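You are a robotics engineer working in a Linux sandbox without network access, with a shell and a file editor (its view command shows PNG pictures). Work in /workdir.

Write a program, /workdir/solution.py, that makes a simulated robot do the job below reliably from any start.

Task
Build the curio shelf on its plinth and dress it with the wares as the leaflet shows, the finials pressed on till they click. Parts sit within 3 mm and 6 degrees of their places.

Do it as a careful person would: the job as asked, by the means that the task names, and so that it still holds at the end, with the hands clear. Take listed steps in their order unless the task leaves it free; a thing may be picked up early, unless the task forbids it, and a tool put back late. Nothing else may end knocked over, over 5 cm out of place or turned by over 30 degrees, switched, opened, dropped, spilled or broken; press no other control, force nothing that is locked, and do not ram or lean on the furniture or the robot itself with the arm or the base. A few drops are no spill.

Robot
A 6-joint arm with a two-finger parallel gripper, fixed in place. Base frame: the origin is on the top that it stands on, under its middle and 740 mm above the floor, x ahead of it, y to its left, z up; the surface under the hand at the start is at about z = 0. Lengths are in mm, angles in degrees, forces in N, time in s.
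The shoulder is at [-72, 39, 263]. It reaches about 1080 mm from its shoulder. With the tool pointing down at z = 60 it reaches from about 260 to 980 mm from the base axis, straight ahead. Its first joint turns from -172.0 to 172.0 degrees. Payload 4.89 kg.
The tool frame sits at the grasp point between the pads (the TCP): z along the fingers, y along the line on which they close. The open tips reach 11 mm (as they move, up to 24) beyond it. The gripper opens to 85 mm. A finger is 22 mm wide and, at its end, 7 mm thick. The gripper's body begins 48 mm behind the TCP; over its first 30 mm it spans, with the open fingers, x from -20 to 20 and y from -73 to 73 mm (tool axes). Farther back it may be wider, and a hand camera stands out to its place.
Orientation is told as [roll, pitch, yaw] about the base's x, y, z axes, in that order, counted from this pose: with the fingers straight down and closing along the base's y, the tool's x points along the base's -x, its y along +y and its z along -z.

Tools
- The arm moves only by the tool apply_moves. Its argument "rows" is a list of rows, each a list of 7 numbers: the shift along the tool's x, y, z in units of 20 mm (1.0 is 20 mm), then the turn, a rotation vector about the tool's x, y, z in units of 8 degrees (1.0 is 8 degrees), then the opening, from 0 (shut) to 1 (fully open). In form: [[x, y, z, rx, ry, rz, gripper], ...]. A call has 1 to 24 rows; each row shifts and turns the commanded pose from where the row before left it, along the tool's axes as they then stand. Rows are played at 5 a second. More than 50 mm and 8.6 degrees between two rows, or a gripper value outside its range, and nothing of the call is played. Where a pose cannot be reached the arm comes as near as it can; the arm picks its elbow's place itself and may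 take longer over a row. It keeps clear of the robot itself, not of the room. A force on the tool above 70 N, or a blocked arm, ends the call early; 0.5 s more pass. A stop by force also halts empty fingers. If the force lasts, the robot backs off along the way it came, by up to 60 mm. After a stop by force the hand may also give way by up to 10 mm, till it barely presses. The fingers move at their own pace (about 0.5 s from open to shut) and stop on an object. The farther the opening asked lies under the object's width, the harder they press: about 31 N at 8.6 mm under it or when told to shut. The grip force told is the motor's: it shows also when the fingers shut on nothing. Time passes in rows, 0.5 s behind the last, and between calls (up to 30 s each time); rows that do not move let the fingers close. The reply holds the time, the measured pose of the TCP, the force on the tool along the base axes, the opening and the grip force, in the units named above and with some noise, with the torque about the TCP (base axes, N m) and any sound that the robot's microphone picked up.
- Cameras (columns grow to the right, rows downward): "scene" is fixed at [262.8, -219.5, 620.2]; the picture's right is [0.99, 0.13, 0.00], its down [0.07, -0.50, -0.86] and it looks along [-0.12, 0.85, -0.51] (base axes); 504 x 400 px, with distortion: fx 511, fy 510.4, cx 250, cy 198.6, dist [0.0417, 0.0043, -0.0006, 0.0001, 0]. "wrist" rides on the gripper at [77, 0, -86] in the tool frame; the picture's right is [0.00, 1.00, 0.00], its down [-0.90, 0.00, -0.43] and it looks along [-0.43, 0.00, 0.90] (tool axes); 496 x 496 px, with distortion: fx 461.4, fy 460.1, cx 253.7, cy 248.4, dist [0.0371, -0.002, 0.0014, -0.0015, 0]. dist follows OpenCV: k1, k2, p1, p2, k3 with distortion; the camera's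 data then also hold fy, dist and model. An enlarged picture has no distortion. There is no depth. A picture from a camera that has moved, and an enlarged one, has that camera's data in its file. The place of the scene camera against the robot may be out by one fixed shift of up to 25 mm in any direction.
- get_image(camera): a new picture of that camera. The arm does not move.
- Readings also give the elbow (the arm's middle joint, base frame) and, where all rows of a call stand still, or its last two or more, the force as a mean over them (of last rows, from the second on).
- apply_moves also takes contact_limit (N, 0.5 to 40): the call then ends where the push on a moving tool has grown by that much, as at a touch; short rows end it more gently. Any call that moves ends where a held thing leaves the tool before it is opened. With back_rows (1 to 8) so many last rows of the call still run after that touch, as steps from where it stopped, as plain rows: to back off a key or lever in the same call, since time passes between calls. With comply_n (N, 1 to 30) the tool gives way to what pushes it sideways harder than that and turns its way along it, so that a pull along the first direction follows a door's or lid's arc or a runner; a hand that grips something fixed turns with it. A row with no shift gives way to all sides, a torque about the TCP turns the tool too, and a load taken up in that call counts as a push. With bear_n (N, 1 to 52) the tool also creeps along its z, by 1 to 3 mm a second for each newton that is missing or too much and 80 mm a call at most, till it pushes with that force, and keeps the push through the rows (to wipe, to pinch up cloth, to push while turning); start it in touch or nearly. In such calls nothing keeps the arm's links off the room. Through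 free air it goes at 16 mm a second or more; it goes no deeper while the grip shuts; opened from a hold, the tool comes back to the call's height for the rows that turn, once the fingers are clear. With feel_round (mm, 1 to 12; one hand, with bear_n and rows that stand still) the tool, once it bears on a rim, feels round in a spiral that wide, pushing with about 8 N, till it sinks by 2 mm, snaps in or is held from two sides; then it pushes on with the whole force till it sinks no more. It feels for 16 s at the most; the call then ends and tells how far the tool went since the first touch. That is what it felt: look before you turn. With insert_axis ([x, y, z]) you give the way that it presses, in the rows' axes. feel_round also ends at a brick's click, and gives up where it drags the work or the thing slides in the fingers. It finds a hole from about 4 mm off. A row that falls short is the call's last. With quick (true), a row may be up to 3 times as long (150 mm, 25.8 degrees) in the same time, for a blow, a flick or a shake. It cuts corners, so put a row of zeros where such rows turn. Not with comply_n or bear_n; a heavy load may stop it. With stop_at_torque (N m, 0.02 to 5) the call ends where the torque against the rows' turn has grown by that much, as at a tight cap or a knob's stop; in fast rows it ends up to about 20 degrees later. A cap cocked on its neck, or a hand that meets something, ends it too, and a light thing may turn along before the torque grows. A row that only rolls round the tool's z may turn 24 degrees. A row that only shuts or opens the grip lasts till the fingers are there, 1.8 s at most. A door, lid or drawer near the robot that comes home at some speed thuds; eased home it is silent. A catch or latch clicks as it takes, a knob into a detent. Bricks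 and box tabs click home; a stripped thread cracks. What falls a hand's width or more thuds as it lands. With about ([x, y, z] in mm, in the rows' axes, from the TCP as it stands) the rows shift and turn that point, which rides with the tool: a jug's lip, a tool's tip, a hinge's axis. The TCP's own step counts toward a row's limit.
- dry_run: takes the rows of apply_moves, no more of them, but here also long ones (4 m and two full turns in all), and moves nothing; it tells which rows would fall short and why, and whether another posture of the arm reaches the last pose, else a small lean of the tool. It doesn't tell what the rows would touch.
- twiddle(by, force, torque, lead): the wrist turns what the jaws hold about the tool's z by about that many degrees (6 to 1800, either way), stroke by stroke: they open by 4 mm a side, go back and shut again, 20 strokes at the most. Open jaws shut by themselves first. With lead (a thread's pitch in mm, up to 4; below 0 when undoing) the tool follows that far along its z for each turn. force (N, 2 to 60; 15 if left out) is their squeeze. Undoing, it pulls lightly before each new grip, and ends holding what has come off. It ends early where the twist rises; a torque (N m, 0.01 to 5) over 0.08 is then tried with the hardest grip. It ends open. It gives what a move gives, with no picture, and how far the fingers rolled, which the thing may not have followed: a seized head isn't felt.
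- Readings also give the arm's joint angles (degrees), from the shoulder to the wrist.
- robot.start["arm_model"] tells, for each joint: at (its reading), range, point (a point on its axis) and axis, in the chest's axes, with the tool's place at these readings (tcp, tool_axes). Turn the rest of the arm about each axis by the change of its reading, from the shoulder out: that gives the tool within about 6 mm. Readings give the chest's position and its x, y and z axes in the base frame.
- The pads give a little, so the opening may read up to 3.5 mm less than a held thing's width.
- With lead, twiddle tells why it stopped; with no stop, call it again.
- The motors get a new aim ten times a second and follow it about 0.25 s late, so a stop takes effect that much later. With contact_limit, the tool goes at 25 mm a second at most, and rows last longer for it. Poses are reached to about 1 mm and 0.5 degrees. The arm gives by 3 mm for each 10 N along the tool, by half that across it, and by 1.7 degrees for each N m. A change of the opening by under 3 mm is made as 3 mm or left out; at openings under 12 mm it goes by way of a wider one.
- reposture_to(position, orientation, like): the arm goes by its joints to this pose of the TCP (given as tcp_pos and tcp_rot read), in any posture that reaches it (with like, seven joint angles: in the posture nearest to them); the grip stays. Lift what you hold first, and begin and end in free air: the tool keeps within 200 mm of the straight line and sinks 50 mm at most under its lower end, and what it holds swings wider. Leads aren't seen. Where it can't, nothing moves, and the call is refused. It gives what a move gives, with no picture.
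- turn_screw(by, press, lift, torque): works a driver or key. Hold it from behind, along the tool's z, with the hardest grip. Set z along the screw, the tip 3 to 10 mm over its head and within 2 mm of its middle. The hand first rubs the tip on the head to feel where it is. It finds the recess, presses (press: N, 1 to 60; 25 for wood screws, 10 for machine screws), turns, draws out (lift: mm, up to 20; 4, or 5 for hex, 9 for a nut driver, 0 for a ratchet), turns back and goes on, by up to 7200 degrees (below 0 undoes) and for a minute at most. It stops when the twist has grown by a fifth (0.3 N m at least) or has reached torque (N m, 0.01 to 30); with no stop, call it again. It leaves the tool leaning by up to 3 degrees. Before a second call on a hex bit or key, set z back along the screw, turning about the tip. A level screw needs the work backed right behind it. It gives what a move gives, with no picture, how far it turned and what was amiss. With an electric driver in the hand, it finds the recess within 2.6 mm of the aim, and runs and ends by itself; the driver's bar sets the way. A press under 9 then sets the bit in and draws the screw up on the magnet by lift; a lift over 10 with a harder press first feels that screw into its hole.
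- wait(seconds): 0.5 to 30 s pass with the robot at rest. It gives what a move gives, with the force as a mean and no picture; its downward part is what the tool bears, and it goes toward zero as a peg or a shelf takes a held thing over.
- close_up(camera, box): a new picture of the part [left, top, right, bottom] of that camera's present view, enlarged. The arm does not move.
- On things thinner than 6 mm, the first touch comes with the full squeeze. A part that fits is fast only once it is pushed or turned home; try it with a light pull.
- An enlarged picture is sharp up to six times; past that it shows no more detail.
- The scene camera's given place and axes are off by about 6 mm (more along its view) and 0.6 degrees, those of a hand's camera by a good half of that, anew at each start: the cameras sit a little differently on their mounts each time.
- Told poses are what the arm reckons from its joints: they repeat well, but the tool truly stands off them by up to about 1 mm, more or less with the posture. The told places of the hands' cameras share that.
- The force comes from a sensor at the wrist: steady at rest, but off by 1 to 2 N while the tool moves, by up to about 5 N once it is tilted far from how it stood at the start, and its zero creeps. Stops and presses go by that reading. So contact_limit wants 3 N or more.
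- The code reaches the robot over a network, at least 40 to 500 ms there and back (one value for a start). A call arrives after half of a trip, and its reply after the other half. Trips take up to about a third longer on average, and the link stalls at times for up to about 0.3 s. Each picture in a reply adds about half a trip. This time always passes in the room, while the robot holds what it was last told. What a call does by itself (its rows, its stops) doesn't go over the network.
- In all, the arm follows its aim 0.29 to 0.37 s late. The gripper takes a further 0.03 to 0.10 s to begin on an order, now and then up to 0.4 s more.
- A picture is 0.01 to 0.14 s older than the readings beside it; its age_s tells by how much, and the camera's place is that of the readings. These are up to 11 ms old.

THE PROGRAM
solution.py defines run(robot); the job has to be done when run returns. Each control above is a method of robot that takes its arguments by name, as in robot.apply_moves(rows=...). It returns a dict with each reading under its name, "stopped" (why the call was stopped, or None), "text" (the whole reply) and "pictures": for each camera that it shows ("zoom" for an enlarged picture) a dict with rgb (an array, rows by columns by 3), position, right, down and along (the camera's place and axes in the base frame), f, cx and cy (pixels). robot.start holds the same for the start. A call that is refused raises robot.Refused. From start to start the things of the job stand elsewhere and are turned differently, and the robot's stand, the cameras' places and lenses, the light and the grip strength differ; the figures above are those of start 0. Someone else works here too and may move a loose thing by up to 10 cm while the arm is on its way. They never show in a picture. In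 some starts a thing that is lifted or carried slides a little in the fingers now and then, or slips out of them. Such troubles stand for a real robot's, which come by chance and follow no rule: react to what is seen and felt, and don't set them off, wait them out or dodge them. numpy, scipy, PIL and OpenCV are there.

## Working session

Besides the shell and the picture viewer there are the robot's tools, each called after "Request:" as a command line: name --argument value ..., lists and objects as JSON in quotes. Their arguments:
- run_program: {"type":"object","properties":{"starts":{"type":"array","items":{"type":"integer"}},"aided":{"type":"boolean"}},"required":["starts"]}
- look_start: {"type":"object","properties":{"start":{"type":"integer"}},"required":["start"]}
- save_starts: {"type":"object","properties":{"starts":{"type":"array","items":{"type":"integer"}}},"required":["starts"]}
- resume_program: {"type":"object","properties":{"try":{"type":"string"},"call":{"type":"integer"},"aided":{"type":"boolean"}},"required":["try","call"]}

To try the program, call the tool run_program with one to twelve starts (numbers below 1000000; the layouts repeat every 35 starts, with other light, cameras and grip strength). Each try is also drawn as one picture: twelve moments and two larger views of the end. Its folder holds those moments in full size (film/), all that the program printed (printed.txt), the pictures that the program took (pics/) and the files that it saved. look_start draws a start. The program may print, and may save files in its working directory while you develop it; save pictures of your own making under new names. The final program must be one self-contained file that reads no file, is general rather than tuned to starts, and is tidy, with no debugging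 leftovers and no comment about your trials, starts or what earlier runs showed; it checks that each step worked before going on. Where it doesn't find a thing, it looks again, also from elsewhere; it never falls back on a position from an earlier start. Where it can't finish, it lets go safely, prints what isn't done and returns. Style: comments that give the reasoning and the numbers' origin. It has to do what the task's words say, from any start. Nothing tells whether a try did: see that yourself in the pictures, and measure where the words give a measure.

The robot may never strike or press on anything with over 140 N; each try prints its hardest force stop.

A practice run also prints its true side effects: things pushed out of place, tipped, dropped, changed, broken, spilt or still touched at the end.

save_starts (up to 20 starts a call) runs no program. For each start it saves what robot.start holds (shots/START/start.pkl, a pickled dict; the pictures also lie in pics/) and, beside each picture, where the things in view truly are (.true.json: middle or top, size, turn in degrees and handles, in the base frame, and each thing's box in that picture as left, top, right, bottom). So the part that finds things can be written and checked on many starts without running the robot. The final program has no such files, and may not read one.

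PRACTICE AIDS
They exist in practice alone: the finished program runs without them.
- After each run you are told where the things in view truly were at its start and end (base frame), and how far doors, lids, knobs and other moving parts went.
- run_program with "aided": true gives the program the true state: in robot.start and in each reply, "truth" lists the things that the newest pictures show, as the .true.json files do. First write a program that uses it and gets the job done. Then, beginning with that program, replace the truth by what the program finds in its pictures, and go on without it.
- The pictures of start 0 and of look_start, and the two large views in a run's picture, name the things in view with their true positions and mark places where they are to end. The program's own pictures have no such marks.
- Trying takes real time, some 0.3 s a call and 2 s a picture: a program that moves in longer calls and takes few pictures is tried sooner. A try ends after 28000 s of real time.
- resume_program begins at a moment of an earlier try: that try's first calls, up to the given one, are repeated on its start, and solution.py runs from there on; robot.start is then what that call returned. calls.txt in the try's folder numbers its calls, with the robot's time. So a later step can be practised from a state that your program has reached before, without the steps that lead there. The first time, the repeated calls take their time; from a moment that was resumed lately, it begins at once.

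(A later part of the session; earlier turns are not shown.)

```bash
cd /workdir/dev; cat b_vision.py
```

```text
# ------------------------------------------------------------------------------------------------
# Pictures
# ------------------------------------------------------------------------------------------------

# The hand camera in the tool frame; its axes are the picture's right, its down and its view.
MOUNT = pose((76.8, 0, -86.1), np.array([[0, 1, 0], [-0.9028, 0, -0.43], [-0.43, 0, 0.9028]]).T)
PICTURE, FOCAL = 496, 461       # its size and focal length in pixels


def ramp(value, zero, one):
    return np.clip((value - zero) / (one - zero), 0, 1)


def finger_reach(gap):
    """How far the tips stand beyond the TCP: they swing on 57 mm links, from 24 to 11 mm."""
    return 24 - 57.15 + np.sqrt(57.15 ** 2 - (gap / 2 - 6) ** 2)


def finger_solids(gap):
    """Pad, its backing and the links of either finger, in the tool frame."""
    tip, y = finger_reach(gap), gap / 2
    one = [block((-11, 11), (y, y + 7.5), (tip - 38, tip)),
           block((-8, 8), (y + 7, y + 14), (tip - 42, tip - 6)),
           np.vstack([block((-20, 20), (y - 1, y + 30), (tip - 38, tip - 55)),
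                      block((-20, 20), (5, 70), (-80,))])]
    return one + [solid * (1, -1, 1) for solid in one]


class View:
    """A hand camera picture without distortion, with the colours of the kit marked in it."""

    def __init__(self, picture, gap, optics):
        self.optics = optics
        f = picture["f"]
        self.K = np.array([[f, 0, picture["cx"]], [0, picture.get("fy", f), picture["cy"]],
                           [0, 0, 1]])
        u, _, vt = np.linalg.svd(np.array([picture[k] for k in ("right", "down", "along")]).T)
        self.told = pose(picture["position"], u @ vt)
        self.tool = self.told @ inverse(MOUNT)
        rgb = np.asarray(picture["rgb"], np.float32)
        self.size = rgb.shape[1::-1]
        self.usable = np.ones(rgb.shape[:2], np.float32)
        if "dist" in picture:
            maps = cv2.initUndistortRectifyMap(self.K, np.asarray(picture["dist"], float), None,
                                               self.K, self.size, cv2.CV_32FC1)
            rgb = cv2.remap(rgb, *maps, cv2.INTER_CUBIC, borderMode=cv2.BORDER_REPLICATE)
            self.usable = cv2.remap(self.usable, *maps, cv2.INTER_NEAREST)
        self.rgb = np.clip(rgb, 0, 255).astype(np.uint8)
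        self.fingers = self.silhouette([carry(self.tool, s) for s in finger_solids(gap)])
        # Until the mount is calibrated the fingers may show up to 5 mm off.
        margin = int(f / 110 * (1.5 if optics.calibrated else 5))
        self.usable *= 1 - cv2.dilate(self.fingers, np.ones((2 * margin + 1,) * 2, np.uint8))
        self._cache = {}

    @property
    def camera(self):
        return self.told @ self.optics.mount_error

    def project(self, points, camera=None):
        """Pixels and depths of points in the base frame."""
        local = carry(inverse(self.camera if camera is None else camera), points)
        depth = np.maximum(local[:, 2], 1.0)
        return (local[:, :2] / depth[:, None]) * np.diag(self.K)[:2] + self.K[:2, 2], depth

    def silhouette(self, solids):
        mask = np.zeros(self.size[::-1], np.uint8)
        for solid in solids:
            pixels, depth = self.project(solid)
            if (depth > 5).sum() > 2:
                outline = cv2.convexHull(np.round(pixels[depth > 5] * 8).astype(np.int32))
                cv2.fillConvexPoly(mask, outline, 1, shift=3)
        return mask

    def apart_from(self, things):
        """1 for the pixels that show none of these (shape, pose) pairs, else 0."""
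        covered = self.silhouette([carry(T, s) for shape, T in things for s in shape.solids])
        return 1 - cv2.dilate(covered, np.ones((5, 5), np.uint8))

    @staticmethod
    def sample(image, pixels):
        p = np.asarray(pixels, np.float32).reshape(len(pixels), -1, 2)
        values = cv2.remap(image, p[..., 0], p[..., 1], cv2.INTER_LINEAR)
        return values.reshape(pixels.shape[:-1] + image.shape[2:])

    def level(self, image, z, corner, cell, cells):
        """The image as it lies on the level plane at z, on a grid of cells from a corner."""
        plane = np.array([[cell, 0, corner[0]], [0, cell, corner[1]], [0, 0, z], [0, 0, 1]])
        H = self.K @ (inverse(self.camera) @ plane)[:3]
        ahead = np.add.outer(H[2, 1] * np.arange(cells), H[2, 0] * np.arange(cells)) + H[2, 2] > 0
        flags = cv2.INTER_LINEAR | cv2.WARP_INVERSE_MAP
        return cv2.warpPerspective(image, H, (cells, cells), flags=flags) * ahead

    def chroma(self):
        """log(R/G), log(G/B) and log G. The 8 counts added keep grain in the dark from showing."""
        logs = np.log(cv2.GaussianBlur(self.rgb.astype(np.float32), (0, 0), 0.9) + 8)
        return logs[..., 0] - logs[..., 1], logs[..., 1] - logs[..., 2], logs[..., 1]

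    def shading(self):
        """The picture on a square-root scale, where edges in light and in shade count alike."""
        return cv2.GaussianBlur(np.sqrt(self.rgb.astype(np.float32) + 4), (0, 0), 0.7)

    def mask(self, colour):
        """How well each pixel matches a colour, from 0 to 1."""
        if not self._cache:
            red, yellow, light = self.chroma()
            # The table takes out the colour cast: it stands (0.14, 0.27) off grey, at hue 62.
            red, yellow = red - self.optics.table[0] + 0.14, yellow - self.optics.table[1] + 0.27
            hue, strength = np.degrees(np.arctan2(yellow, red)), np.hypot(red, yellow)
            redder = red - 0.14 - 0.35 * (yellow - 0.27)
            table = (ramp(np.abs(redder), 0.10, 0.05) * ramp(yellow, 0.08, 0.15)
                     * ramp(yellow, 0.62, 0.5))
            sure = table > 0.9
            bright = light - (np.median(light[sure]) if sure.sum() > 3000 else np.log(160))
            masks = dict(
                table=table * ramp(bright, -1.2, -0.9),
                wood=ramp(redder, 0.05, 0.12) * ramp(hue, 2, 9) * ramp(hue, 60, 52),
                red=ramp(np.abs(hue), 18, 11) * ramp(strength, 0.1, 0.25),
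                blue=ramp(np.abs(hue + 115), 50, 35) * ramp(strength, 0.08, 0.16),
                celadon=ramp(np.abs((hue - 150 + 180) % 360 - 180), 55, 40)
                * ramp(strength, 0.07, 0.14),
                white=ramp(strength, 0.15, 0.09) * ramp(bright, -0.9, -0.6),
                brass=ramp(np.abs(hue - 76), 18, 12) * ramp(strength, 0.48, 0.62),
                dark=ramp(bright, -0.55, -0.75) * ramp(strength, 0.22, 0.15))
            # Printed paper is white with marks all over it; walls are white too, but plain.
            marks = ramp(cv2.blur(light, (9, 9)) - light, 0.05, 0.12) * self.usable
            masks["print"] = (ramp(cv2.GaussianBlur(marks, (0, 0), 14), 0.03, 0.07) * (1 - table)
                              * ramp(cv2.GaussianBlur(masks["white"], (0, 0), 14), 0.25, 0.4))
            self._cache = {k: (m * 255).astype(np.uint8) for k, m in masks.items()}
        return self._cache[colour].astype(np.float32) / 255 * self.usable


class Optics:
    """What is learnt about the hand camera in a run: its mount's error and the table's colour."""

    def __init__(self):
        self.mount_error = np.eye(4)
        self.calibrated = False
        self.table = (0.14, 0.29)

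    def learn_table(self, views, spot):
        """The table's is the commonest colour within 250 mm of a spot in the middle of the work."""
        patch = spot + block(*[np.arange(-250, 251, 6)] * 2, (0,))
        samples = []
        for view in views:
            pixels = view.project(patch)[0]
            colours = view.sample(np.dstack(view.chroma()[:2]), pixels)
            samples.append(colours[view.sample(view.usable, pixels) > 0.99])
        samples = np.vstack(samples)
        self.table = np.median(samples, axis=0)
        for _ in range(5):
            nearest = np.argsort(np.linalg.norm(samples - self.table, axis=1))[:len(samples) // 2]
            self.table = np.median(samples[nearest], axis=0)


# ------------------------------------------------------------------------------------------------
# Fitting shapes to pictures
# ------------------------------------------------------------------------------------------------

# support: the share of the visible edges that the pictures show where the model has them;
# fill: the share of the body that has its colour; seen: the length of visible edge, in mm.
Fit = namedtuple("Fit", "pose support fill seen")

EDGE_CONTRAST = 0.22    # least step of the shading per pixel; grain and wood figure stay under it


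def visible_edges(view, shape, T, others):
    """Indices of the shape's edge points that show in the view, and which are on its outline."""
    index, outline = shape.edges_towards(carry(inverse(T), view.camera[:3, 3]))
    index = index[view.sample(view.usable, view.project(carry(T, shape.point[index]))[0]) > 0.99]
    for other, U in others:
        if len(index):
            eye = carry(inverse(U), view.camera[:3, 3])
            points = carry(inverse(U) @ T, shape.point[index])
            # Started 1.5 mm towards the eye, a ray doesn't count what the part merely touches.
            index = index[~other.hides(points + 1.5 * unit(eye - points), eye, 0.2)]
    return index, outline[index]


class EdgeSearch:
    """The steps of shading found across each of a shape's visible edges in one view."""

    def __init__(self, view, shape, T, others, reach):
        self.view = view
        index, outline = visible_edges(view, shape, T, others)
        self.points = shape.point[index]
        if not len(index):
            return
        self.pixels, depth = view.project(carry(T, self.points))
        step = view.project(carry(T, self.points + shape.step[index]))[0] - self.pixels
        inward = view.project(carry(T, self.points + shape.inward[index]))[0] - self.pixels
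        self.scale = view.K[0, 0] / depth                                   # pixels per mm
        self.length = np.linalg.norm(step, axis=1) / self.scale
        along = unit(step)
        self.normals = along[:, ::-1] * (1, -1)
        self.normals *= np.where((self.normals * inward).sum(1) > 0, -1, 1)[:, None]

        half = int(np.clip(reach * np.median(self.scale), 3, 60)) + 3
        self.offsets = np.arange(-half, half + 1.0)
        lines = self.pixels[:, None] + self.offsets[:, None] * self.normals[:, None]
        shading = view.shading()
        profile = sum(view.sample(shading, lines + k * along[:, None]) for k in (-1.5, 0, 1.5)) / 3
        change = np.linalg.norm(np.gradient(profile, axis=1), axis=2)
        # The part's side of an edge can't be table, nor can the other side of a crease. Glaze
        # mirrors the table at a grazing angle, so the test is made 2 mm in.
        table, inset = view.mask("table"), np.maximum(2 * self.scale, 2)[:, None] * self.normals
        change_ok = 1 - view.sample(table, lines - inset[:, None])
        crease = ~outline & (shape.kind[index] == CREASE)
        change_ok[crease] *= 1 - view.sample(table, lines + inset[:, None] / 2)[crease]
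        before, after = np.roll(change, 1, axis=1), np.roll(change, -1, axis=1)
        peak = (change >= before) & (change > after) & (change > EDGE_CONTRAST) & (change_ok > 0.3)
        peak &= view.sample(view.usable, lines) > 0.99
        peak[:, :2] = peak[:, -2:] = False
        self.strength = peak * np.sqrt(np.minimum(change, 2.0)) * change_ok
        self.places = self.offsets + 0.5 * (before - after) / np.minimum(
            before - 2 * change + after, -1e-6) * peak

    def misses(self, T, camera=None):
        """How many pixels each step lies from the model's edge at pose T."""
        moved = self.view.project(carry(T, self.points), camera)[0] - self.pixels
        return self.places - (moved * self.normals).sum(1)[:, None]

    def best(self, T, spread):
        """For each edge point the likeliest step within about spread mm: its place and weight."""
        width = np.maximum(spread * self.scale, 0.8)[:, None]
        likely = self.strength / (1 + (self.misses(T) / width) ** 2) ** 2
        rows, pick = np.arange(len(likely)), likely.argmax(1)
        weight = likely[rows, pick] * self.length / np.maximum(width[:, 0], 1) ** 2
        return self.places[rows, pick], weight

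    def residuals(self, T, places, camera=None):
        moved = self.view.project(carry(T, self.points), camera)[0] - self.pixels
        return (moved * self.normals).sum(1) - places

    def supported(self, T):
        """The length of edge with a step within 0.6 mm (1.3 pixels at least) of it."""
        close = np.abs(self.misses(T)) < np.maximum(0.6 * self.scale, 1.3)[:, None]
        return self.length[(close & (self.strength > 0)).any(1)].sum()


def linearised(function, count):
    """The value and the derivatives, at zero, of a function of count numbers."""
    now = function(np.zeros(count))
    return now, np.column_stack([(function(0.01 * e) - now) / 0.01 for e in np.eye(count)])


def newton_step(residuals, count):
    now, jacobian = linearised(residuals, count)
    return -np.linalg.lstsq(jacobian, now, rcond=None)[0]


def coarse_fit(searches, start, whiten, reach):
    """The pose that lays the most edge on steps of shading, from a grid round start.

    A plain descent would settle on whatever edges lie nearest, such as those of a slot behind.
    """
    rates = [linearised(lambda change: s.residuals(nudged(start, change), 0), 6)[1] for s in searches]
    in_mm = np.vstack([r / s.scale[:, None] for r, s in zip(rates, searches)])
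    # The grid runs along the three changes that the freedom allows and the pictures show most.
    shown, ways = eigh(in_mm.T @ in_mm / len(in_mm), whiten.T @ whiten)
    shown, ways = np.sqrt(np.maximum(shown[3:], 1e-9)), ways[:, 3:]
    spacing = max(0.5, reach / 13, 0.7 / max(np.median(s.scale) for s in searches))
    counts = (np.minimum(2.5 * shown, 0.8 * reach) / spacing).astype(int)
    grid = np.array(list(itertools.product(*(range(-n, n + 1) for n in counts)))) * spacing / shown
    score = -1.5 * (grid ** 2).sum(1)
    for s, rate in zip(searches, rates):
        every = slice(None, None, len(rate) // 150 + 1)
        width = np.maximum(1.2 * spacing * s.scale[every], 1.2)[:, None, None]
        near = np.exp(-0.5 * ((s.places[every, None] - s.offsets[:, None]) / width) ** 2)
        evidence = (near * np.minimum(s.strength[every, None], 0.8)).max(2)
        evidence *= s.length[every, None] * every.step
        columns = np.clip((grid @ (rate[every] @ ways).T - s.offsets[0]).round(), 0, len(s.offsets) - 1)
        score += evidence[np.arange(len(evidence)), columns.astype(int)].sum(1)
    return nudged(start, ways @ grid[score.argmax()]), spacing


def search_edges(views, shape, T, others, reach):
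    searches = [EdgeSearch(view, shape, T, others, reach) for view in views]
    return [s for s in searches if len(s.points)]


def colour_fill(views, shape, T, others=()):
    """The share of the shape's body, as far as it is in sight, that has its colour."""
    right = total = 0.0
< truncated 21 characters > shape.core)
    for view in views:
        pixels = view.project(points)[0]
        seen = view.sample(view.usable, pixels)
        for other, U in others:
            seen *= ~other.hides(carry(inverse(U), points), carry(inverse(U), view.camera[:3, 3]), 0)
        right += view.sample(view.mask(shape.colour), pixels) @ seen
        total += seen.sum()
    return right / max(total, 1)


def fit(views, shape, start, freedom, others=(), reach=4.0):
    """Fits the shape's edges to the views, from a pose that is up to reach mm off.

    freedom tells how far the pose may stray from start along and about its own axes, as six
    standard deviations or as a 6 x 6 matrix that whitens the change. others are (shape, pose)
    pairs that may hide it.
    """
    whiten = np.diag(1 / np.asarray(freedom, float)) if np.ndim(freedom) == 1 else freedom
    searches = search_edges(views, shape, start, others, 1.2 * reach)
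    if not searches:
        return Fit(start, 0.0, 0.0, 0.0)
    T, spacing = coarse_fit(searches, start, whiten, reach)
    for spreads in ([2 * spacing, 1.3 * spacing], [0.5, 0.3, 0.2]):
        searches = search_edges(views, shape, T, others, 1.5 * spreads[0] + 0.5)
        if not searches:
            return Fit(start, 0.0, 0.0, 0.0)
        for spread in np.repeat(spreads, 2):
            picks = [s.best(T, spread) for s in searches]

            def residuals(change):
                U = nudged(T, change)
                # Neighbouring points err together, so 10 mm of edge count as one measurement.
                edges = [s.residuals(U, places) * np.sqrt(weight / 10)
                         for s, (places, weight) in zip(searches, picks)]
                return np.concatenate(edges + [whiten @ difference(start, U)])
            T = nudged(T, newton_step(residuals, 6))
    seen = sum(s.length.sum() for s in searches)
    support = sum(s.supported(T) for s in searches) / max(seen, 1)
    dbgfit(views,shape,start,whiten,others,reach,T)
    return Fit(T, support, colour_fill(views, shape, T, others), seen)


def on_level(T, height=0.5, lean=0.15, slide=50, spin=30):
    """The freedom of a thing that rests on a level top: it may only slide and turn about z."""
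    freedom = np.array([slide, slide, height, lean, lean, spin])
    return np.diag(1 / freedom) @ np.kron(np.eye(2), T[:3, :3])


def in_fingers(shape, grip, slide):
    """The freedom of a held part: it can slide and turn in the pads' plane, and hardly otherwise."""
    R, p = grip[:3, :3], grip[:3, 3]
    to_tool = np.block([[R, np.radians(np.cross(p, R.T).T)], [np.zeros((3, 3)), R]])
    # A bellied part can also roll sideways between the pads, and the teapot twist about its axis.
    roll = slide if shape in (VASE, TEAPOT, LID) else 0.8
    twist = np.diag([1, 1, 1, 1, 1, 0.15 if shape is TEAPOT else 1])
    return np.diag(1 / np.array([slide, 0.8, slide, roll, 1.3 * slide, 0.8])) @ to_tool @ twist


def track(view, shape, T, freedom, others, rivals=()):
    """Fits a shape that should be at pose T; freedom(slide) tells how it may have moved.

    Some changes hardly show, such as the distance of a cup seen from above. So a large one is
    believed only if it fits clearly better than a small one. rivals are poses still farther off.
    """
    best = fit([view], shape, T, freedom(1), others, 2.5)
    for starts, enough in (([T], 0.88), (rivals, 0.78)):
        if len(starts) and best.support < enough:
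            far = max((fit([view], shape, U, freedom(6), others, 10) for U in starts),
                      key=lambda found: found.support * min(found.seen, best.seen / 2))
            best = far if far.support > best.support + 0.1 else best
    return best


def calibrate(optics, views, shape, T, others):
    """Finds the error of the camera's mount, and the pose of a shape that all the views show."""
    poses = [fit([view], shape, T, on_level(T, 3, 0.3), others, 7.0).pose for view in views]
    searches = [(s, s.best(U, 0.3)) for view, U in zip(views, poses)
                for s in search_edges([view], shape, U, others, 1.0)]
    start = flat(T)
    for spread in (None, None, None, 1.0, 0.6, 0.4, 0.3):
        if spread:
            searches = [(s, s.best(T, spread)) for s, _ in searches]

        def residuals(change):
            U, error = nudged(T, change[:6]), nudged(optics.mount_error, change[6:])
            edges = [s.residuals(U, places, s.view.told @ error) * np.sqrt(weight / 10)
                     for s, (places, weight) in searches]
            # The mount is said to be off by some 3.5 mm and 0.35 degrees.
            mount = difference(np.eye(4), error) / (3, 3, 3, 0.3, 0.3, 0.3)
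            return np.concatenate(edges + [mount, on_level(start, 0.3, 0.05) @ difference(start, U)])
        change = newton_step(residuals, 12)
        T, optics.mount_error = nudged(T, change[:6]), nudged(optics.mount_error, change[6:])
    optics.calibrated = True
    return T


def inside(outline, point):
    """How far a point lies within an outline, seen from above."""
    return cv2.pointPolygonTest(outline.astype(np.float32), np.asarray(point)[:2].tolist(), True)


def candidates(views, shape, rest, centre, radius, yaws, others):
    """Yields likely poses within radius of centre, for a shape that rests as in the pose rest.

    Three level slices of the shape are slid over maps of where the views have its colour at
    those heights; its colour in a band round a slice counts against a place.
    """
    cell = 2.0 if shape.radius < 200 else 5.0
    corners = carry(rest, shape.corners)
    reach = int((np.hypot(*corners[:, :2].T).max() + 10) / cell) + 1
    cells = 2 * (int(radius / cell) + reach) + 1
    corner = np.asarray(centre[:2]) - cell * (cells // 2)
    grid = np.mgrid[-reach:reach + 1, -reach:reach + 1][::-1].reshape(2, -1).T * cell
    low, high = corners[:, 2].min(), min(corners[:, 2].max(), 90 + rest[2, 3])
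    masks = [np.array([v.mask(shape.colour), v.mask("table"), v.usable]) * v.apart_from(others)
             for v in views]
    layers = []
    for z in low + (high - low) * np.array([0.2, 0.5, 0.8]):
        own, table, seen = sum(np.array([v.level(m, z, corner, cell, cells) for m in three])
                               for v, three in zip(views, masks))
        # Table seen through a place rules it out; another colour may only stand before it.
        occupied = own / (own + 3 * table + 0.4 * np.maximum(seen - own - table, 0) + 0.02)
        points = carry(inverse(rest), np.column_stack([grid, np.full(len(grid), z)]))
        body = (shape.depth(points) > 0).reshape(2 * reach + 1, -1)
        if body.any():
            away = distance_transform_edt(~body) * cell
            band = (away > cell) & (away < 5 + 2 * cell)
            layers.append((occupied.astype(np.float32), body, band))
    body_area, band_area = (sum(layer[k].sum() for layer in layers) for k in (1, 2))
    best, best_yaw = -1.0, 0.0
    for yaw in yaws:
        spin = cv2.getRotationMatrix2D((reach, reach), -float(yaw), 1)
        score = 0
        for occupied, body, band in layers:
            kernel = (body / body_area - 0.7 * band / band_area).astype(np.float32)
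            score += cv2.matchTemplate(occupied, cv2.warpAffine(kernel, spin, kernel.shape),
                                       cv2.TM_CCORR)
        best_yaw, best = np.where(score > best, yaw, best_yaw), np.maximum(score, best)
    while best.max() > 0.25:
        row, column = np.unravel_index(best.argmax(), best.shape)
        x, y = corner + cell * (np.array([column, row]) + reach)
        yield shift(x, y, 0) @ turn(Z, best_yaw[row, column]) @ rest
        cv2.circle(best, (int(column), int(row)), int(max(12, 0.4 * shape.radius) / cell), -1, -1)



@functools.cache
def aspects(shape):
    """For 400 directions all round a shape: 32 edge points that show, their steps, the edges' length."""
    k = np.arange(400) + 0.5
    z, angle = 1 - k / 200, np.pi * (1 + np.sqrt(5)) * k        # a Fibonacci spiral
    directions = np.column_stack([*np.sqrt(1 - z * z) * (np.cos(angle), np.sin(angle)), z])
    picks, lengths = [], []
    for direction in directions:
        index = shape.edges_towards(shape.middle + 350 * direction)[0]
        run = np.cumsum(np.linalg.norm(np.cross(shape.step[index], direction), axis=1))
        picks.append(index[np.searchsorted(run, (np.arange(32) + 0.5) / 32 * run[-1])])
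        lengths.append(run[-1])
    return directions, shape.point[picks] - shape.middle, shape.step[picks], np.array(lengths)


class Traces:
    """The colour and the edges in a view that known things don't account for, as signs of a shape.

    Many poses are judged at once, each given by its axes and by the place of the shape's middle.
    """

    def __init__(self, view, shape, others):
        self.view, self.shape = view, shape
        own, table, new = view.mask(shape.colour), view.mask("table"), view.apart_from(others)
        self.colour = (new * (1.5 * own - 0.5) * (1 - table) - 1.5 * table) * view.usable

        slopes = [cv2.Sobel(view.shading(), -1, *d) / 8 for d in ((1, 0), (0, 1))]
        edges = cv2.Canny(*[(1000 * s).astype(np.int16) for s in slopes],
                          500 * EDGE_CONTRAST, 800 * EDGE_CONTRAST, L2gradient=True)
        for i, (other, T) in enumerate(others):
            index = visible_edges(view, other, T, others[:i] + others[i + 1:])[0]
            ends = [view.project(carry(T, other.point[index] + half * other.step[index]))[0]
                    for half in (-0.5, 0.5)]
            cv2.polylines(edges, list(np.stack(ends, 1).round().astype(np.int32)), False, 0, 4)
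        # Glaze and print are full of marks of their own, and so are the table's shadows.
        edges = (edges * view.apart_from([o for o in others if o[0].colour != "wood"]) > 0) & (
            cv2.dilate(own, np.ones((7, 7))) > 0.3)
        dx, dy = slopes
        angle = np.arctan2(-2 * (dx * dy).sum(2), (dy * dy - dx * dx).sum(2)) / 2
        # For each of 8 directions, how far off the nearest edge is that runs that way.
        self.away = np.array([cv2.distanceTransform(
            np.uint8(~(edges & (np.abs(np.sin(angle - k * np.pi / 8)) < 0.3))), cv2.DIST_L2, 3)
            for k in range(8)])

    def seen(self, axes, middles, points):
        """Rows, columns and camera coordinates of points of the shape, and which are in the picture."""
        to_camera = inverse(self.view.camera)
        local = points @ (to_camera[:3, :3] @ axes).swapaxes(1, 2) + carry(to_camera, middles)[:, None]
        pixels = local[..., :2] / np.maximum(local[..., 2:], 1) * self.view.K[0, 0] + self.view.K[:2, 2]
        column, row = np.moveaxis(np.clip(pixels + 0.5, 0, np.subtract(self.view.size, 1)), 2, 0).astype(int)
        return row, column, local, self.view.usable[row, column] * (np.abs(pixels[..., 0] - column) < 1) * (
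            np.abs(pixels[..., 1] - row) < 1)

    def colour_score(self, axes, middles, count):
        row, column, _, shown = self.seen(axes, middles, self.shape.core[:count] - self.shape.middle)
        return (self.colour[row, column] * shown).mean(1)

    def score(self, axes, middles, spread):
        """About the length of edge found within spread mm, less a share of what is missing."""
        directions, points, steps, lengths = aspects(self.shape)
        to_eye = ((self.view.camera[:3, 3] - middles)[:, None] @ axes)[:, 0]
        aspect = (to_eye @ directions.T).argmax(1)
        row, column, local, shown = self.seen(axes, middles, points[aspect])
        step = steps[aspect] @ (self.view.camera[:3, :3].T @ axes).swapaxes(1, 2)
        dx, dy = np.moveaxis(step[..., :2] * local[..., 2:] - local[..., :2] * step[..., 2:], 2, 0)
        away = self.away[(np.arctan2(dy, dx) * 8 / np.pi).round().astype(int) % 8, row, column]
        found = 1 / (1 + np.minimum(away * local[..., 2] / self.view.K[0, 0] / spread, 100) ** 2)
        return (lengths[aspect] * ((found - 0.25) * shown).mean(1)
                + 0.5 * lengths.mean() * self.colour_score(axes, middles, 24))


def tumbled(views, shape, centre, radius, others):
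    """Likely poses within radius of centre for a shape that has fallen, and may lie anyhow on anything.

    Of many random poses, the best are bettered by ever smaller random changes.
    """
    random = np.random.default_rng(0)
    traces = [Traces(view, shape, others) for view in views]
    levels = [0, 0] + [T[2, 3] + s.solids[0][:, 2].max() for s, T in others if s in (PLINTH, RACK, *BOARDS)
                       and T[2, 3] + s.high[2] > 15 and np.hypot(*(T[:3, 3] - centre)[:2]) < radius + s.radius]
    hull = (shape.corners - shape.middle)[ConvexHull(shape.corners).vertices]
    # Half of them lie as a part can on a level top.
    stances = Rotation.from_rotvec(np.outer(random.choice([0, tilts(shape)[0]], 1500), Y), degrees=True)
    spins = Rotation.from_rotvec(np.outer(random.uniform(0, 360, 1500), Z), degrees=True)
    turns = np.vstack([(spins * stances).as_matrix(), Rotation.from_quat(random.normal(size=(1500, 4))).as_matrix()])
    heights = -(turns[:, 2] @ hull.T).min(1)

    def best(count, axes, middles, scores):
        order = np.argsort(-scores)[:count]
        return axes[order], middles[order]

    def scores(axes, middles, spread):
        return sum(t.score(axes, middles, spread) for t in traces)

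    batches = []
    for _ in range(12):
        pick = random.integers(len(turns), size=40000)
        middles = np.column_stack([centre[:2] + random.uniform(-radius, radius, (len(pick), 2)),
                                   heights[pick] + random.choice(levels, len(pick))])
        # Colour is quick to judge, and rules out most. A little noise keeps a choice among equals.
        rough = sum(t.colour_score(turns[pick], middles, 8) for t in traces) / len(traces)
        axes, middles = best(4000, turns[pick], middles, rough + random.normal(0, 0.1, len(pick)))
        batches.append(best(40, axes, middles, scores(axes, middles, 3)))
    axes, middles = map(np.concatenate, zip(*batches))
    for size, count in zip(np.geomspace(5, 0.8, 18), np.geomspace(480, 60, 18).astype(int)):
        changes = random.normal(0, size, (len(axes), 16, 6)) * random.uniform(0, 1.5, (len(axes), 16, 1))
        changes[:, 0] = 0
        turned_by = Rotation.from_rotvec(changes[..., 3:].reshape(-1, 3) * 1.3 / shape.radius).as_matrix()
        axes, middles = turned_by @ np.repeat(axes, 16, 0), (middles[:, None] + changes[..., :3]).reshape(-1, 3)
        score = scores(axes, middles, 0.8 + 0.45 * size)
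        heirs = np.arange(0, len(score), 16) + score.reshape(-1, 16).argmax(1)
        axes, middles = best(count, axes[heirs], middles[heirs], score[heirs])
    poses = []
    for T in (right_way_up(shape, pose(m, R) @ shift(*-shape.middle)) for R, m in zip(axes, middles)):
        if all(np.linalg.norm(difference(U, nearest_like(shape, T, U)) / (1, 1, 1, 3, 3, 3)) > 5 for U in poses):
            poses.append(T)
    return poses[:8]
```

```bash
cd /workdir/dev; cat c_arm.py d_world.py
```

```text
# ------------------------------------------------------------------------------------------------
# The arm: reach, clearance, routes and moves
# ------------------------------------------------------------------------------------------------

# Link sizes as robot.start["arm_model"] gives them.
WAIST = np.array([60.0, 0, 263])        # on the first joint's axis, at the shoulder's height
UPPER_ARM, FOREARM, WRIST_LINK, SIDE_STEP, HAND = 425, 392, 100, 134, 242
FULL_STRETCH = 811                      # shoulder to the forearm's end with the elbow bent by 14
POST = np.array([-82, -142, 598])       # the top of a post on the robot's stand
STAND = Shape("dark", [block((-180, 180), (-200, 200), (0, 125))])     # with the 20 mm it keeps off
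FULL_GAP = 85
NO_LOAD = np.zeros((0, 3))


def hand_pose(position, yaw, lean=0.0):
    """Fingers down, the camera facing along yaw. A lean below 0 tips the fingers that way too."""
    return pose(position) @ turn(Z, yaw) @ turn(Y, lean) @ pose(axes=np.diag([-1.0, 1, -1]))


def raised(T, height):
    return shift(0, 0, height) @ T


def arm_axes(waist, pitch):
    """Unit vectors: outward, to the arm's left, and along the short wrist link."""
    out = np.array([np.cos(waist), np.sin(waist), 0])
    return out, np.array([-out[1], out[0], 0]), out * np.cos(pitch) - Z * np.sin(pitch)


def posture(T):
    """Waist angle, wrist's reach, TCP height, and the wrist's pitch, swing and roll (radians).

    Blending these gives moves that swing round the robot and never wind the last joint past its end.
    """
    x, z = T[:3, 0], T[:3, 2]
    wrist = T[:3, 3] - HAND * z - WAIST
    waist = np.arctan2(wrist[1], wrist[0]) - np.arcsin(min(1, SIDE_STEP / np.hypot(*wrist[:2])))
    out, left, _ = arm_axes(waist, 0)
    link = unit(cross(z, left))
    return np.array([waist, wrist @ out, T[2, 3], np.arctan2(-link[2], link @ out),
                     np.arccos(z @ left), np.arctan2(cross(x, link) @ z, -link @ x)])


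def from_posture(u):
    """The pose for a posture, drawn in as far as the arm's length demands."""
    waist, reach, height, pitch, swing, roll = u
    out, left, link = arm_axes(waist, pitch)
    z = left * np.cos(swing) + cross(left, link) * np.sin(swing)
    x = -link * np.cos(roll) - cross(z, link) * np.sin(roll)
    rise = height - HAND * z[2] - WRIST_LINK * link[2] - WAIST[2]
    reach = min(reach, np.sqrt(max(FULL_STRETCH ** 2 - rise ** 2, 0)) + WRIST_LINK * link @ out)
    position = WAIST + reach * out + SIDE_STEP * left + HAND * z
    return pose((*position[:2], height), np.column_stack([x, cross(z, x), z]))


def arm_at(T):
    """Rows of centre and radius that cover the arm up to the gripper, and the pose's slack.

    The slack tells how far, in mm or degrees, T lies within the nearest of the arm's limits.
    """
    waist, reach, _, pitch, swing, roll = posture(T)
    out, left, link = arm_axes(waist, pitch)
    wrist = T[:3, 3] - HAND * T[:3, 2]
    end = wrist - WRIST_LINK * link - SIDE_STEP * left
    stretch = np.linalg.norm(end - WAIST)
    slack = min(stretch - 165, FULL_STRETCH + 1 - stretch, (end - WAIST) @ out - 60,
                168 - abs(np.degrees(roll)), 72 - abs(np.degrees(swing) - 90))
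    if slack < 0:
        return None, slack
    lift = np.arctan2(end[2] - WAIST[2], (end - WAIST) @ out) + np.arccos(
        (stretch ** 2 + UPPER_ARM ** 2 - FOREARM ** 2) / (2 * stretch * UPPER_ARM))
    elbow = WAIST + UPPER_ARM * (out * np.cos(lift) + Z * np.sin(lift))
    upper_arm = np.linspace(WAIST, elbow, 8) + 138 * left
    forearm = np.linspace(elbow, end, 12) + 7 * left
    # The arm refuses to bring its forearm nearer to the post, or its hand nearer to the post or
    # to its own links, than dry runs tell here.
    post = np.linspace(POST * (1, 1, 0), POST, 16)
    hand = carry(T, [(0, 0, 0), (0, 0, -HAND), (0, 0, -120), (80, 0, -100)])
    slack = min(slack, cdist(forearm, post).min() - 102, cdist(hand, post).min() - 105,
                cdist(hand, upper_arm).min() - 150, cdist(hand, forearm).min() - 85)
    corner = end + SIDE_STEP * left
    links = [(upper_arm[3:], 65), (forearm, 52),
             (np.linspace(end - 20 * left, corner, 5), 50),
             (np.linspace(corner - 25 * link, wrist, 4), 50),
             (np.linspace(wrist - 25 * T[:3, 2], wrist + 110 * T[:3, 2], 5), 47)]
    return np.vstack([np.column_stack([centres, np.full(len(centres), radius)])
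                      for centres, radius in links]), slack


@functools.cache
def hand_skin(gap):
    """Points all over the gripper, in the tool frame; closest together on the fingertips."""
    rest = [block((-20, 20), (-38, 38), (-48, -80)), turned((38, -76), (38, -140)),
            block((60, 102), (-17, 17), (-77, -128)),       # the camera,
            block((30, 70), (-17, 17), (-100, -135)),       # its bracket
            block((-57, -35), (-17, 17), (-82, -135))]      # and the gripper's plug
    solids = finger_solids(gap) + rest
    return np.vstack([surface_points(s, 4 if s[:, 2].max() > 0 else 9) for s in solids])


def box_distances(points, shape, T):
    """Points in the frame of a shape at pose T, and how far at least they are from it."""
    local = T[:3, :3].T @ (points.T - T[:3, 3:])
    return local.T, np.maximum(shape.low[:, None] - local, local - shape.high[:, None]).max(0)


def clearance(points, things, least=40.0):
    """The least distance of points (or spheres, with a radius added) to (shape, pose) pairs."""
    radii = points[:, 3] if points.shape[1] > 3 else np.zeros(len(points))
    for shape, T in things:
        local, distances = box_distances(points[:, :3], shape, T)
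        near = distances < radii + least
        if near.any():
            least = min(least, (-shape.depth(local[near]) - radii[near]).min())
    return least


def hand_clearance(poses, gap, things, load=NO_LOAD):
    """The least room, up to 25 mm, for arm, hand and a load's points; -inf if out of reach."""
    spheres, slacks = zip(*map(arm_at, poses))
    if min(slacks) < 0:
        return -np.inf
    # The arm's outline is known less well than the hand's, so it keeps 8 mm more.
    least = clearance(np.vstack(spheres) + (0, 0, 0, 8), things, 25.0)
    skin, poses = np.vstack([hand_skin(round(gap)), load]), np.array(poses)
    # Only what comes near a ball round the skin needs the test point by point.
    for piece in (skin[skin[:, 2] > -45], skin[skin[:, 2] <= -45]):
        middle = (piece.min(0) + piece.max(0)) / 2
        radius, middles = cdist([middle], piece).max(), (poses @ (*middle, 1))[:, :3]
        for thing in things:
            near = poses[box_distances(middles, *thing)[1] < radius + least]
            if len(near):
                least = clearance(np.vstack([carry(T, piece) for T in near]), [thing], least)
    return least


def line(A, B, step, turn_step=7.0):
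    """Poses from A (left out) straight to B, at most step mm and turn_step degrees apart."""
    change = difference(A, B)
    count = int(max(np.linalg.norm(change[:3]) / step, np.linalg.norm(change[3:]) / turn_step)) + 1
    return [nudged(A, change * (i + 1) / count) for i in range(count)]


def sweep(A, B, step):
    """Like line, but blending the postures."""
    a, b = posture(A), posture(B)
    count = 1
    while True:
        poses = [from_posture(u) for u in np.linspace(a, b, count + 1)]
        changes = np.array([difference(P, Q) for P, Q in zip(poses, poses[1:])])
        excess = max(np.linalg.norm(changes[:, :3], axis=1).max() / step,
                     np.linalg.norm(changes[:, 3:], axis=1).max() / 8.2)
        if excess <= 1:
            return poses[1:]
        count = int(count * excess) + 1


def ways_up(T):
    """Ways to rise from T, for each mm of height: plumb, along the fingers, outward and inward."""
    out = unit((T[:3, 3] - WAIST) * (1, 1, 0))
    return Z, -T[:3, 2] / max(-T[2, 2], 0.5), Z + 0.6 * out, Z - 0.6 * out


def routes(start, goal, room, room_aloft):
    """Yields the upper corners of clear ways up from start, across and down to goal, plainest first.

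    room tells the least room along a list of poses. Each way is as low as leaves 18 mm across.
    """
    ends = start, goal

    @functools.cache
    def top(end, *rise):
        return from_posture(posture(shift(*rise) @ ends[end]))

    @functools.cache
    def leads_up(end, *rise):
        return room(line(ends[end], top(end, *rise), 12)) > min(room([ends[end]]), 7) - 1

    @functools.cache
    def leads_across(a, b):
        return room_aloft(sweep(top(*a), top(*b), 14)) > 18

    for choice in sorted(itertools.product(range(4), repeat=2), key=sum):
        for height in min(start[2, 3], goal[2, 3]) + np.arange(0, 450, 25):
            a, b = ((end, *max(0, height - T[2, 3]) * ways_up(T)[choice[end]])
                    for end, T in enumerate(ends))
            if leads_across(a, a) and leads_across(b, b):
                if not (leads_up(*a) and leads_up(*b)):
                    break
                if leads_across(a, b):
                    yield top(*a), top(*b)
                    break


class Arm:
    """Moves the hand and takes pictures. aim is the commanded pose, tool the measured one."""

    def __init__(self, robot):
        self.robot, self.optics = robot, Optics()
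        self.opening, self.offset, self.clicks = FULL_GAP, np.zeros(3), 0
        self.note(robot.start)
        # The TCP readings and the hand camera's told place differ by a small fixed shift.
        self.offset = self.look().tool[:3, 3] - self.tool[:3, 3]
        self.note(robot.start)
        self.aim = self.tool

    def note(self, reply):
        roll, pitch, yaw = reply["tcp_rot"]
        self.tool = (pose(reply["tcp_pos"] + self.offset) @ turn(Z, yaw) @ turn(Y, pitch)
                     @ turn(X, roll) @ hand_pose((0, 0, 0), 0))
        self.gap, self.text = reply["finger_gap"], reply["text"]
        self.force = np.array(reply.get("mean force", reply["ft_force"]))
        self.moment = np.array(reply["moment"])
        self.clicks += "snap" in str(reply.get("heard"))

    def rows(self, poses):
        changes = [difference(A, B) for A, B in zip([self.aim] + poses, poses)]
        return [[*map(float, c / (20, 20, 20, 8, 8, 8)), float(self.opening / FULL_GAP)]
                for c in changes]

    def reaches(self, poses):
        """Whether the arm can go straight from one of these poses to the next, by a dry run."""
        try:
            return "fall short" not in self.robot.dry_run(rows=self.rows(poses))["text"]
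        except self.robot.Refused:      # too long to be tried at once; the move itself will tell
            return True

    def play(self, poses, **options):
        """Goes through the poses, a row each. Returns why it stopped short, or None."""
        for first in range(0, len(poses), 24):
            chunk = poses[first:first + 24]
            reply = self.robot.apply_moves(rows=self.rows(chunk), **options)
            self.note(reply)
            stop = reply["stopped"] or ("out of reach" if "out of reach" in self.text else None)
            self.aim = self.tool if stop else chunk[-1]
            if stop:
                return stop
        # Rows are relative, so small errors in the aim would add up. In free air the hand rests
        # within 0.7 mm of the true aim: move the reckoning halfway there.
        if np.linalg.norm(self.force) < 3:
            self.aim = nudged(self.aim, 0.5 * difference(self.aim, self.tool))
        return None

    def set_fingers(self, opening):
        self.opening = float(np.clip(opening, 0, FULL_GAP))
        return self.play([self.aim] * 3)

    def look(self, shape=None, T=None):
        """A hand camera picture; enlarged round a shape at pose T, if that is small in it."""
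        reply = None
        if shape is not None:
            local = carry(inverse(self.tool @ MOUNT) @ T, shape.corners)
            pixels = local[:, :2] / np.maximum(local[:, 2:], 20) * FOCAL + PICTURE / 2
            low, high = np.clip([pixels.min(0), pixels.max(0)], 0, PICTURE)
            # Keep 15 mm of the surroundings in the picture; past 4 times there is no more to gain.
            half = max((high - low).max() / 2 + 15 * FOCAL / max(local[:, 2].mean(), 20), PICTURE / 8)
            if half < 0.42 * PICTURE:
                x, y = np.clip((low + high) / 2, half, PICTURE - half)
                box = [int(v) for v in (x - half, y - half, x + half, y + half)]
                reply = self.robot.close_up(camera="wrist", box=box)["pictures"]["zoom"]
        if reply is None:
            reply = self.robot.get_image(camera="wrist")["pictures"]["wrist"]
        return View(reply, self.gap, self.optics)


def look_pose(point, yaw, distance, lean=0.0):
    """The hand's pose that has point in the middle of the picture, at that distance."""
    T = hand_pose((0, 0, 0), yaw, lean)
    return pose(point - carry(T @ MOUNT, distance * Z)) @ T


# ------------------------------------------------------------------------------------------------
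# The kit, and finding it on the table
# ------------------------------------------------------------------------------------------------

class Trouble(Exception):
    """A step can't go on as planned."""


class Part:
    """A part of the kit: where it is (None while unknown), and its place in the plinth's frame."""

    def __init__(self, name, shape, x=0, z=0):
        self.name, self.shape, self.place = name, shape, shift(x, 0, z)
        self.pose = self.last_seen = None
        self.stand = None       # an upright's place in the rack
        self.done, self.searches = False, 0

    def lose(self):
        self.last_seen, self.pose = carry(self.pose, self.shape.middle), None
        self.done, self.searches = False, 0


def leaflet_steps():
    """The parts in the leaflet's order; x runs to the right as one faces the name plate."""
    return [Part("left medium upright", MEDIUM, -120, 22),
            Part("middle medium upright", MEDIUM, 0, 22),
            Part("tallest upright", TALLEST, 120, 22),
            Part("red cup", RED_CUP, -60, 22 - RECESS_DEPTH),
            Part("vase", VASE, 62, 22 - RECESS_DEPTH),
            Part("long board", LONG_BOARD, -48, 82),
            Part("tall upright", TALL, -92, 92),
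            Part("white cup", WHITE_CUP, -44, 92 - RECESS_DEPTH),
            Part("lower short upright", SHORT, 24, 92),
            Part("short board", SHORT_BOARD, 73, 132),
            Part("upper short upright", SHORT, 52, 142),
            Part("blue cup", BLUE_CUP, 88, 142 - RECESS_DEPTH),
            Part("top board", TOP_BOARD, -20, 182),
            Part("left finial", FINIAL, -20 - PIN_X, 192),
            Part("right finial", FINIAL, -20 + PIN_X, 192),
            Part("teapot", TEAPOT, -20, 192 - RECESS_DEPTH),
            Part("lid", LID, -20, 192 - RECESS_DEPTH + LID_SEAT)]


GOOD_MERIT = 0.38
SHEET = Shape("dark", [block((-1300, 1300), (-1300, 1300), (-100, 0))])
SAG = 12        # about as far as a part may slide down between the pads at once
< truncated lines 318-443 >
...s camera."""
        points, eye = carry(T, part.shape.core[:40]), (tool @ MOUNT)[:3, 3]
        hidden = [shape.hides(carry(inverse(U), points), carry(inverse(U), eye), 0)
                  for shape, U in self.things(part)]
        return 1 - np.any(hidden, axis=0).mean()

    def clear_routes(self, start, goal, gap, load, obstacles):
        # Any loose part may have been moved since it was seen, so cross above the tallest of them.
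        tallest = max((p.shape.high[2] for p in self.loose() if p.shape not in UPRIGHTS), default=10)
        aloft = obstacles + [(SHEET, shift(0, 0, tallest - 8))]

        def room_aloft(poses):
            """A load may sag in the fingers on the way."""
            sagged = [raised(T, -SAG) for T in poses[::2]] if len(load) else []
            return hand_clearance(poses + sagged, gap, aloft, load)
        return routes(start, goal, lambda poses: hand_clearance(poses, gap, obstacles, load), room_aloft)

    def has_way(self, T, gap, load, obstacles):
        """Whether a clear way leads from pose T to the free air high over the work."""
        above = hand_pose(self.point(550, 430), self.bearing)
        return any(self.clear_routes(T, above, gap, load, obstacles))

    def way_to(self, goal, then=()):
        """A clear path to goal, from where the arm can go on to the poses then; or None."""
        start, step = self.arm.aim, 30 if self.held else 45
        for A, B in self.clear_routes(start, goal, *self.hand(), self.obstacles()):
            across = sweep(A, B, step)
            if self.arm.reaches([A, *across[::-(len(across) // 8 + 1)][::-1], goal, *then]):
                # The arm lags by a third of a second: a still row stops it cutting a corner.
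                legs = line(start, A, step), across, line(B, goal, step)
                return [T for leg in legs for T in leg + leg[-1:]]
            dbg('dry run fails')
        return None

    def follow(self, path, **options):
        """Plays a path and returns why it stopped short, or None. A lost load is a Trouble."""
        gap = self.arm.gap
        stop = self.arm.play(path, **options)
        if stop: dbg('stop',stop[:90],self.arm.tool[:3,3],self.arm.force,self.arm.gap)
        if self.held and (self.arm.gap < gap - 4 or stop and "left" in stop):
            part = self.held
            self.arm.set_fingers(0)
            dbg('DROP',self.held.name,stop,self.arm.gap,(self.arm.tool@self.grip)[:3,3])
            if self.arm.gap > 3:        # a tapered part can slide a long way and still be held
                raise Trouble(f"the {part.name} slid in the fingers")
            self.held, self.shaken, part.pose = None, True, self.arm.tool @ self.grip
            part.lose()
            raise Trouble(f"the {part.name} slipped out of the fingers")
        return stop

    def move(self, goal, step, **options):
        """Goes straight to goal, in rows of step mm, and settles there."""
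        return self.follow(line(self.arm.aim, goal, step) + [goal], **options)

    def travel(self, goal, then=()):
        path = self.way_to(goal, then)
        if path is None:
            raise Trouble("there is no clear way for the arm")
        if self.follow(path):
            raise Trouble("the arm was stopped on its way")

    def face(self, point, distance, yaws=(0, 35, -35, 70, -70, 110, -110, 150, -150)):
        """Aims the camera at point, from the first of these directions (0 is outward) that is free."""
        outward = heading(point - WAIST)
        for further, lean, yaw in itertools.product((0, 80), (0, -15, 15, -30, 30), yaws):
            T = look_pose(point, outward + yaw, distance + further, lean)
            if self.room([T]) > 20:
                path = self.way_to(T)
                if path and not self.follow(path):
                    return True
        return False

    # ---- Finding things

    def sweep_views(self, offsets, rings):
        """Pictures from high up, at these bearings from the work's, on (radius, lean) rings."""
        views = []
        for radius, lean in rings:
            # Right of -92 degrees the stand's post is in the forearm's way.
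            bearings = np.unique(np.maximum(self.bearing + np.array(offsets), -92))
            if heading(self.arm.aim[:3, 3] - WAIST) > bearings.mean():
                bearings = bearings[::-1]
            for bearing in bearings:
                T = hand_pose(self.point(radius, 430, bearing - self.bearing), bearing, lean)
                path = self.way_to(T) if self.room([T]) > 20 else None
                if path and not self.follow(path):
                    views.append(self.arm.look())
        return views

    def first_sweep(self):
        return self.sweep_views((-50, -25, 0, 25, 50), ((500, 0), (430, 22)))

    def second_sweep(self):
        return self.sweep_views((-62, -37, -12, 12, 37, 62), ((680, 8), (480, 12)))

    def search(self, views, shape, count=4):
        """Fits of a shape that rests on the table as the kit is laid out, the best first."""
        rest, others = usual_rest(shape), self.things()
        yaws = [0] if is_spun(shape, rest) else np.arange(0, 360, np.clip(500 / shape.radius, 3, 30))
        # The leaflet hides all behind it, so only its foot marks its place clearly.
        probe = LEAFLET_FOOT if shape is LEAFLET else shape
        likely = (T for T in candidates(views, probe, rest, self.point(600), 750, yaws, others)
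                  if inside(self.outline, T[:3, 3]) > 0.2 * probe.radius - 5)
        fits = [fit(views, shape, U, on_level(U, 0.3, 0.1), others, 5 + shape.radius / 20)
                for T in itertools.islice(likely, count) for U in both_ways(probe, T)]
        fits.sort(key=merit, reverse=True)
        middles = [carry(f.pose, shape.middle) for f in fits]
        return [f for i, f in enumerate(fits)
                if all(np.linalg.norm(middles[i] - m) > 12 for m in middles[:i])]

    def inspect(self, part, T):
        """Takes a close picture of what seems to be the part at pose T, and fits it there."""
        if not self.face(carry(T, part.shape.middle), 220 + 0.5 * part.shape.radius):
            return Fit(T, 0.0, 0.0, 0.0)
        view = self.arm.look(part.shape, T)
        return max((fit([view], part.shape, U, on_level(U), self.things(part), 6)
                    for U in rival_poses(part.shape, T)), key=merit)

    def find(self, part, views):
        """Looks for a part as the kit is laid out. A close picture has to agree."""
        for found in self.search(views, part.shape)[:3]:
            if merit(found) > 0.35:
                close = self.inspect(part, found.pose)
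                dbg('find',part.name,found.pose[:2,3].round(),merit(found),'close',close.pose[:3,3],heading(close.pose[:3,0]),*close[1:])
                if merit(close) > GOOD_MERIT:
                    part.pose = close.pose
                    return

    def look_from_sides(self, point, distance, *enlarged):
        """Pictures of a point from four sides, or as many of them as the arm can get to."""
        yaws = np.array([-135, -45, 45, 135]) * (1 if posture(self.arm.aim)[5] > 0 else -1)
        return [self.arm.look(*enlarged) for yaw in yaws
                if self.face(point, distance, (yaw, yaw + 25, yaw - 25))]

    def search_anyhow(self, views, shape, centre, radius):
        """Fits of a shape in whatever pose near centre, those with the most edge in their favour first."""
        others, fits = self.things(), []
        for T in tumbled(views, shape, centre, radius, others) if len(views) > 1 else ():
            found = fit(views, shape, T, (5, 5, 5, 10, 10, 10), others, 4)
            # It has to rest on something, and can't be inside anything.
            skin, core = carry(found.pose, shape.skin), carry(found.pose, shape.core)
            within = sum((s.depth(carry(inverse(U), core)) > 0).mean() for s, U in others)
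            dbg('  anyhow',carry(found.pose,shape.middle),found.pose[2,:3],*found[1:],within,min(skin[:, 2].min(), clearance(skin, others)))
            if within < 0.15 and min(abs(skin[:, 2].min()), clearance(skin, others)) < 4:
                fits.append(found)
        return sorted(fits, key=lambda f: (0.4 - merit(f)) * f.seen)

    def find_near(self, part, spot):
        """Looks for a part that may lie anyhow round a spot: from all sides, from afar and then close up."""
        shape = part.shape
        views = self.look_from_sides(spot * (1, 1, 0.4), 420)
        dbg('near',part.name,spot,len(views))
        for guess in self.search_anyhow(views, shape, spot, 170)[:2]:
            middle = carry(guess.pose, shape.middle)
            if merit(guess) > 0.3:
                close = self.look_from_sides(middle, 230 + shape.radius, shape, guess.pose)
                dbg('close',part.name,middle,len(close))
                for found in self.search_anyhow(close, shape, middle, 20)[:1]:
                    if merit(found) > 0.5:
                        part.pose = right_way_up(shape, levelled(shape, found.pose))
                        dbg('FOUND',part.name,carry(part.pose,shape.middle),part.pose[2,:3],merit(found))
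                        break
            if part.pose is not None:
                break
        if self.shaken:
            self.shaken = False
            self.check([p for p in self.parts if p.pose is not None and p is not part
                        and np.hypot(*(p.pose[:3, 3] - spot)[:2]) < 250], views)
        return part.pose is not None

    def check(self, parts, views):
        """Counts those of the parts as lost that the views show not to be where they were."""
        for p in parts:
            found = fit(views, p.shape, p.pose, (2, 2, 2, 2, 2, 2), self.things(p), 3)
            moved = np.linalg.norm(carry(found.pose, p.shape.middle) - carry(p.pose, p.shape.middle))
            dbg('  check',p.name,moved,*found[1:])
            if found.seen > 100 and (merit(found) < 0.3 or moved > 3):
                dbg('UPSET',p.name)
                p.lose()

    def find_again(self, part):
        """Looks for a lost part round where it was last seen, then all over the table."""
        part.searches += 1
        if part.last_seen is not None and self.find_near(part, part.last_seen):
            return
        for found in self.search(self.first_sweep() + self.second_sweep(), part.shape)[:3]:
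            if self.find_near(part, carry(found.pose, part.shape.middle)):
                return

    def find_kit(self, views):
        """Finds what hasn't been found yet, the large things first: they then mask the pictures."""
        for thing, shape in ((self.plinth, PLINTH), (self.leaflet, LEAFLET), (self.rack, FULL_RACK)):
            if thing.pose is None:
                fits = self.search(views, shape, 6)
                dbg('find',shape.colour,[round(float(merit(f)),2) for f in fits[:3]])
                if not fits or merit(fits[0]) < 0.42:
                    return False
                thing.pose = fits[0].pose
        if not self.arm.optics.calibrated:
            self.fill_rack()
            self.study_plinth()
            for thing, shape in ((self.leaflet, LEAFLET), (self.rack, FULL_RACK)):
                T = flat(thing.pose)
                thing.pose = fit(views, shape, T, on_level(T, 0.1, 0.03), (), 8).pose
            self.fill_rack()
        for part in sorted(self.parts, key=lambda p: -p.shape.radius):
            if part.pose is None:
                self.find(part, views)
        return all(p.pose is not None for p in self.parts)

    def fill_rack(self):
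        uprights = [p for p in self.parts if p.shape in UPRIGHTS]
        for shape, T in zip(RACK_ORDER, RACK_PLACES):
            part = next(p for p in uprights if p.shape is shape)
            part.pose = part.stand = self.rack.pose @ T
            uprights.remove(part)

    def survey(self):
        """The first look round: the table and its walls, the kit, and what else stands there."""
        arm = self.arm
        # An arm that starts beyond the post has to swing clear of it before it draws in.
        start = posture(arm.aim)
        if start[0] < np.radians(-105):
            arm.play(sweep(arm.aim, from_posture(np.r_[np.radians(-100), start[1:]]), 45))
        views = self.first_sweep()
        arm.optics.learn_table(views, self.point(450))
        self.outline = Clutter.table_outline(views)
        self.fixed += walls(self.outline)
        dbg('table',self.outline.round().tolist(),[T[:2,3].round().tolist() for s,T in self.fixed[1:]])
        if not self.find_kit(views):
            views += self.second_sweep()
            self.find_kit(views)
        if not arm.optics.calibrated:
            raise Trouble("the plinth, the rack or the leaflet is not to be seen")
        self.clutter = Clutter.mapped(views, self.things(), self.outline)

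    def study_plinth(self):
        """Looks at the plinth from all sides, to calibrate the camera and find the name plate."""
        T = self.plinth.pose
        along = heading(T[:3, 0]) - heading(T[:3, 3] - WAIST)
        yaws = sorted((along + k * 90 + 180) % 360 - 180 for k in range(4))
        views = [self.arm.look() for yaw, distance in zip(yaws, (300, 230, 300, 230))
                 if self.face(carry(T, 22 * Z), distance, (yaw, yaw + 20, yaw - 20))]
        T = calibrate(self.arm.optics, views, PLINTH, T, self.things(self.plinth))

        def plate(U):
            """How much less red the pictures are where the plate would be: it is brass."""
            points = carry(U, NAME_PLATE)
            shown = [1 - v.sample(v.mask("wood"), v.project(points)[0]).mean() for v in views
                     if carry(inverse(U), v.camera[:3, 3])[1] < -90]
            return np.mean(shown) if shown else 0.5
        dbg('mount',difference(np.eye(4),self.arm.optics.mount_error),'plate',plate(T),plate(T@turn(Z,180)),len(views),'offset',self.arm.offset)
        T = max(T, T @ turn(Z, 180), key=plate)
        self.plinth.pose = fit(views, PLINTH, T, on_level(T), self.things(self.plinth), 2).pose

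    def free_spots(self, part):
        """Bare places in easy reach where the part could be put down: roomy ones near it first."""
        scored, obstacles = [], self.obstacles(part)
        for turned, radius in itertools.product(range(-60, 61, 4), range(380, 760, 30)):
            spot = self.point(radius, 0, max(turned, -80 - self.bearing))
            edge = inside(self.outline, spot)
            # Past 120 mm round the part even a leaning hand has no use for more room.
            room = min(edge, 80 + clearance(np.array([[*spot[:2], 5, 80 + part.shape.radius]]), obstacles))
            if room > 25 and edge > part.shape.radius + 40:
                scored.append((0.05 * np.linalg.norm(spot - part.pose[:3, 3]) - room, spot))
        spots = []
        for _, spot in sorted(scored, key=lambda pair: pair[0]):
            if all(np.linalg.norm(spot - other) > 80 for other in spots):
                spots.append(spot)
        return spots[:5]
```

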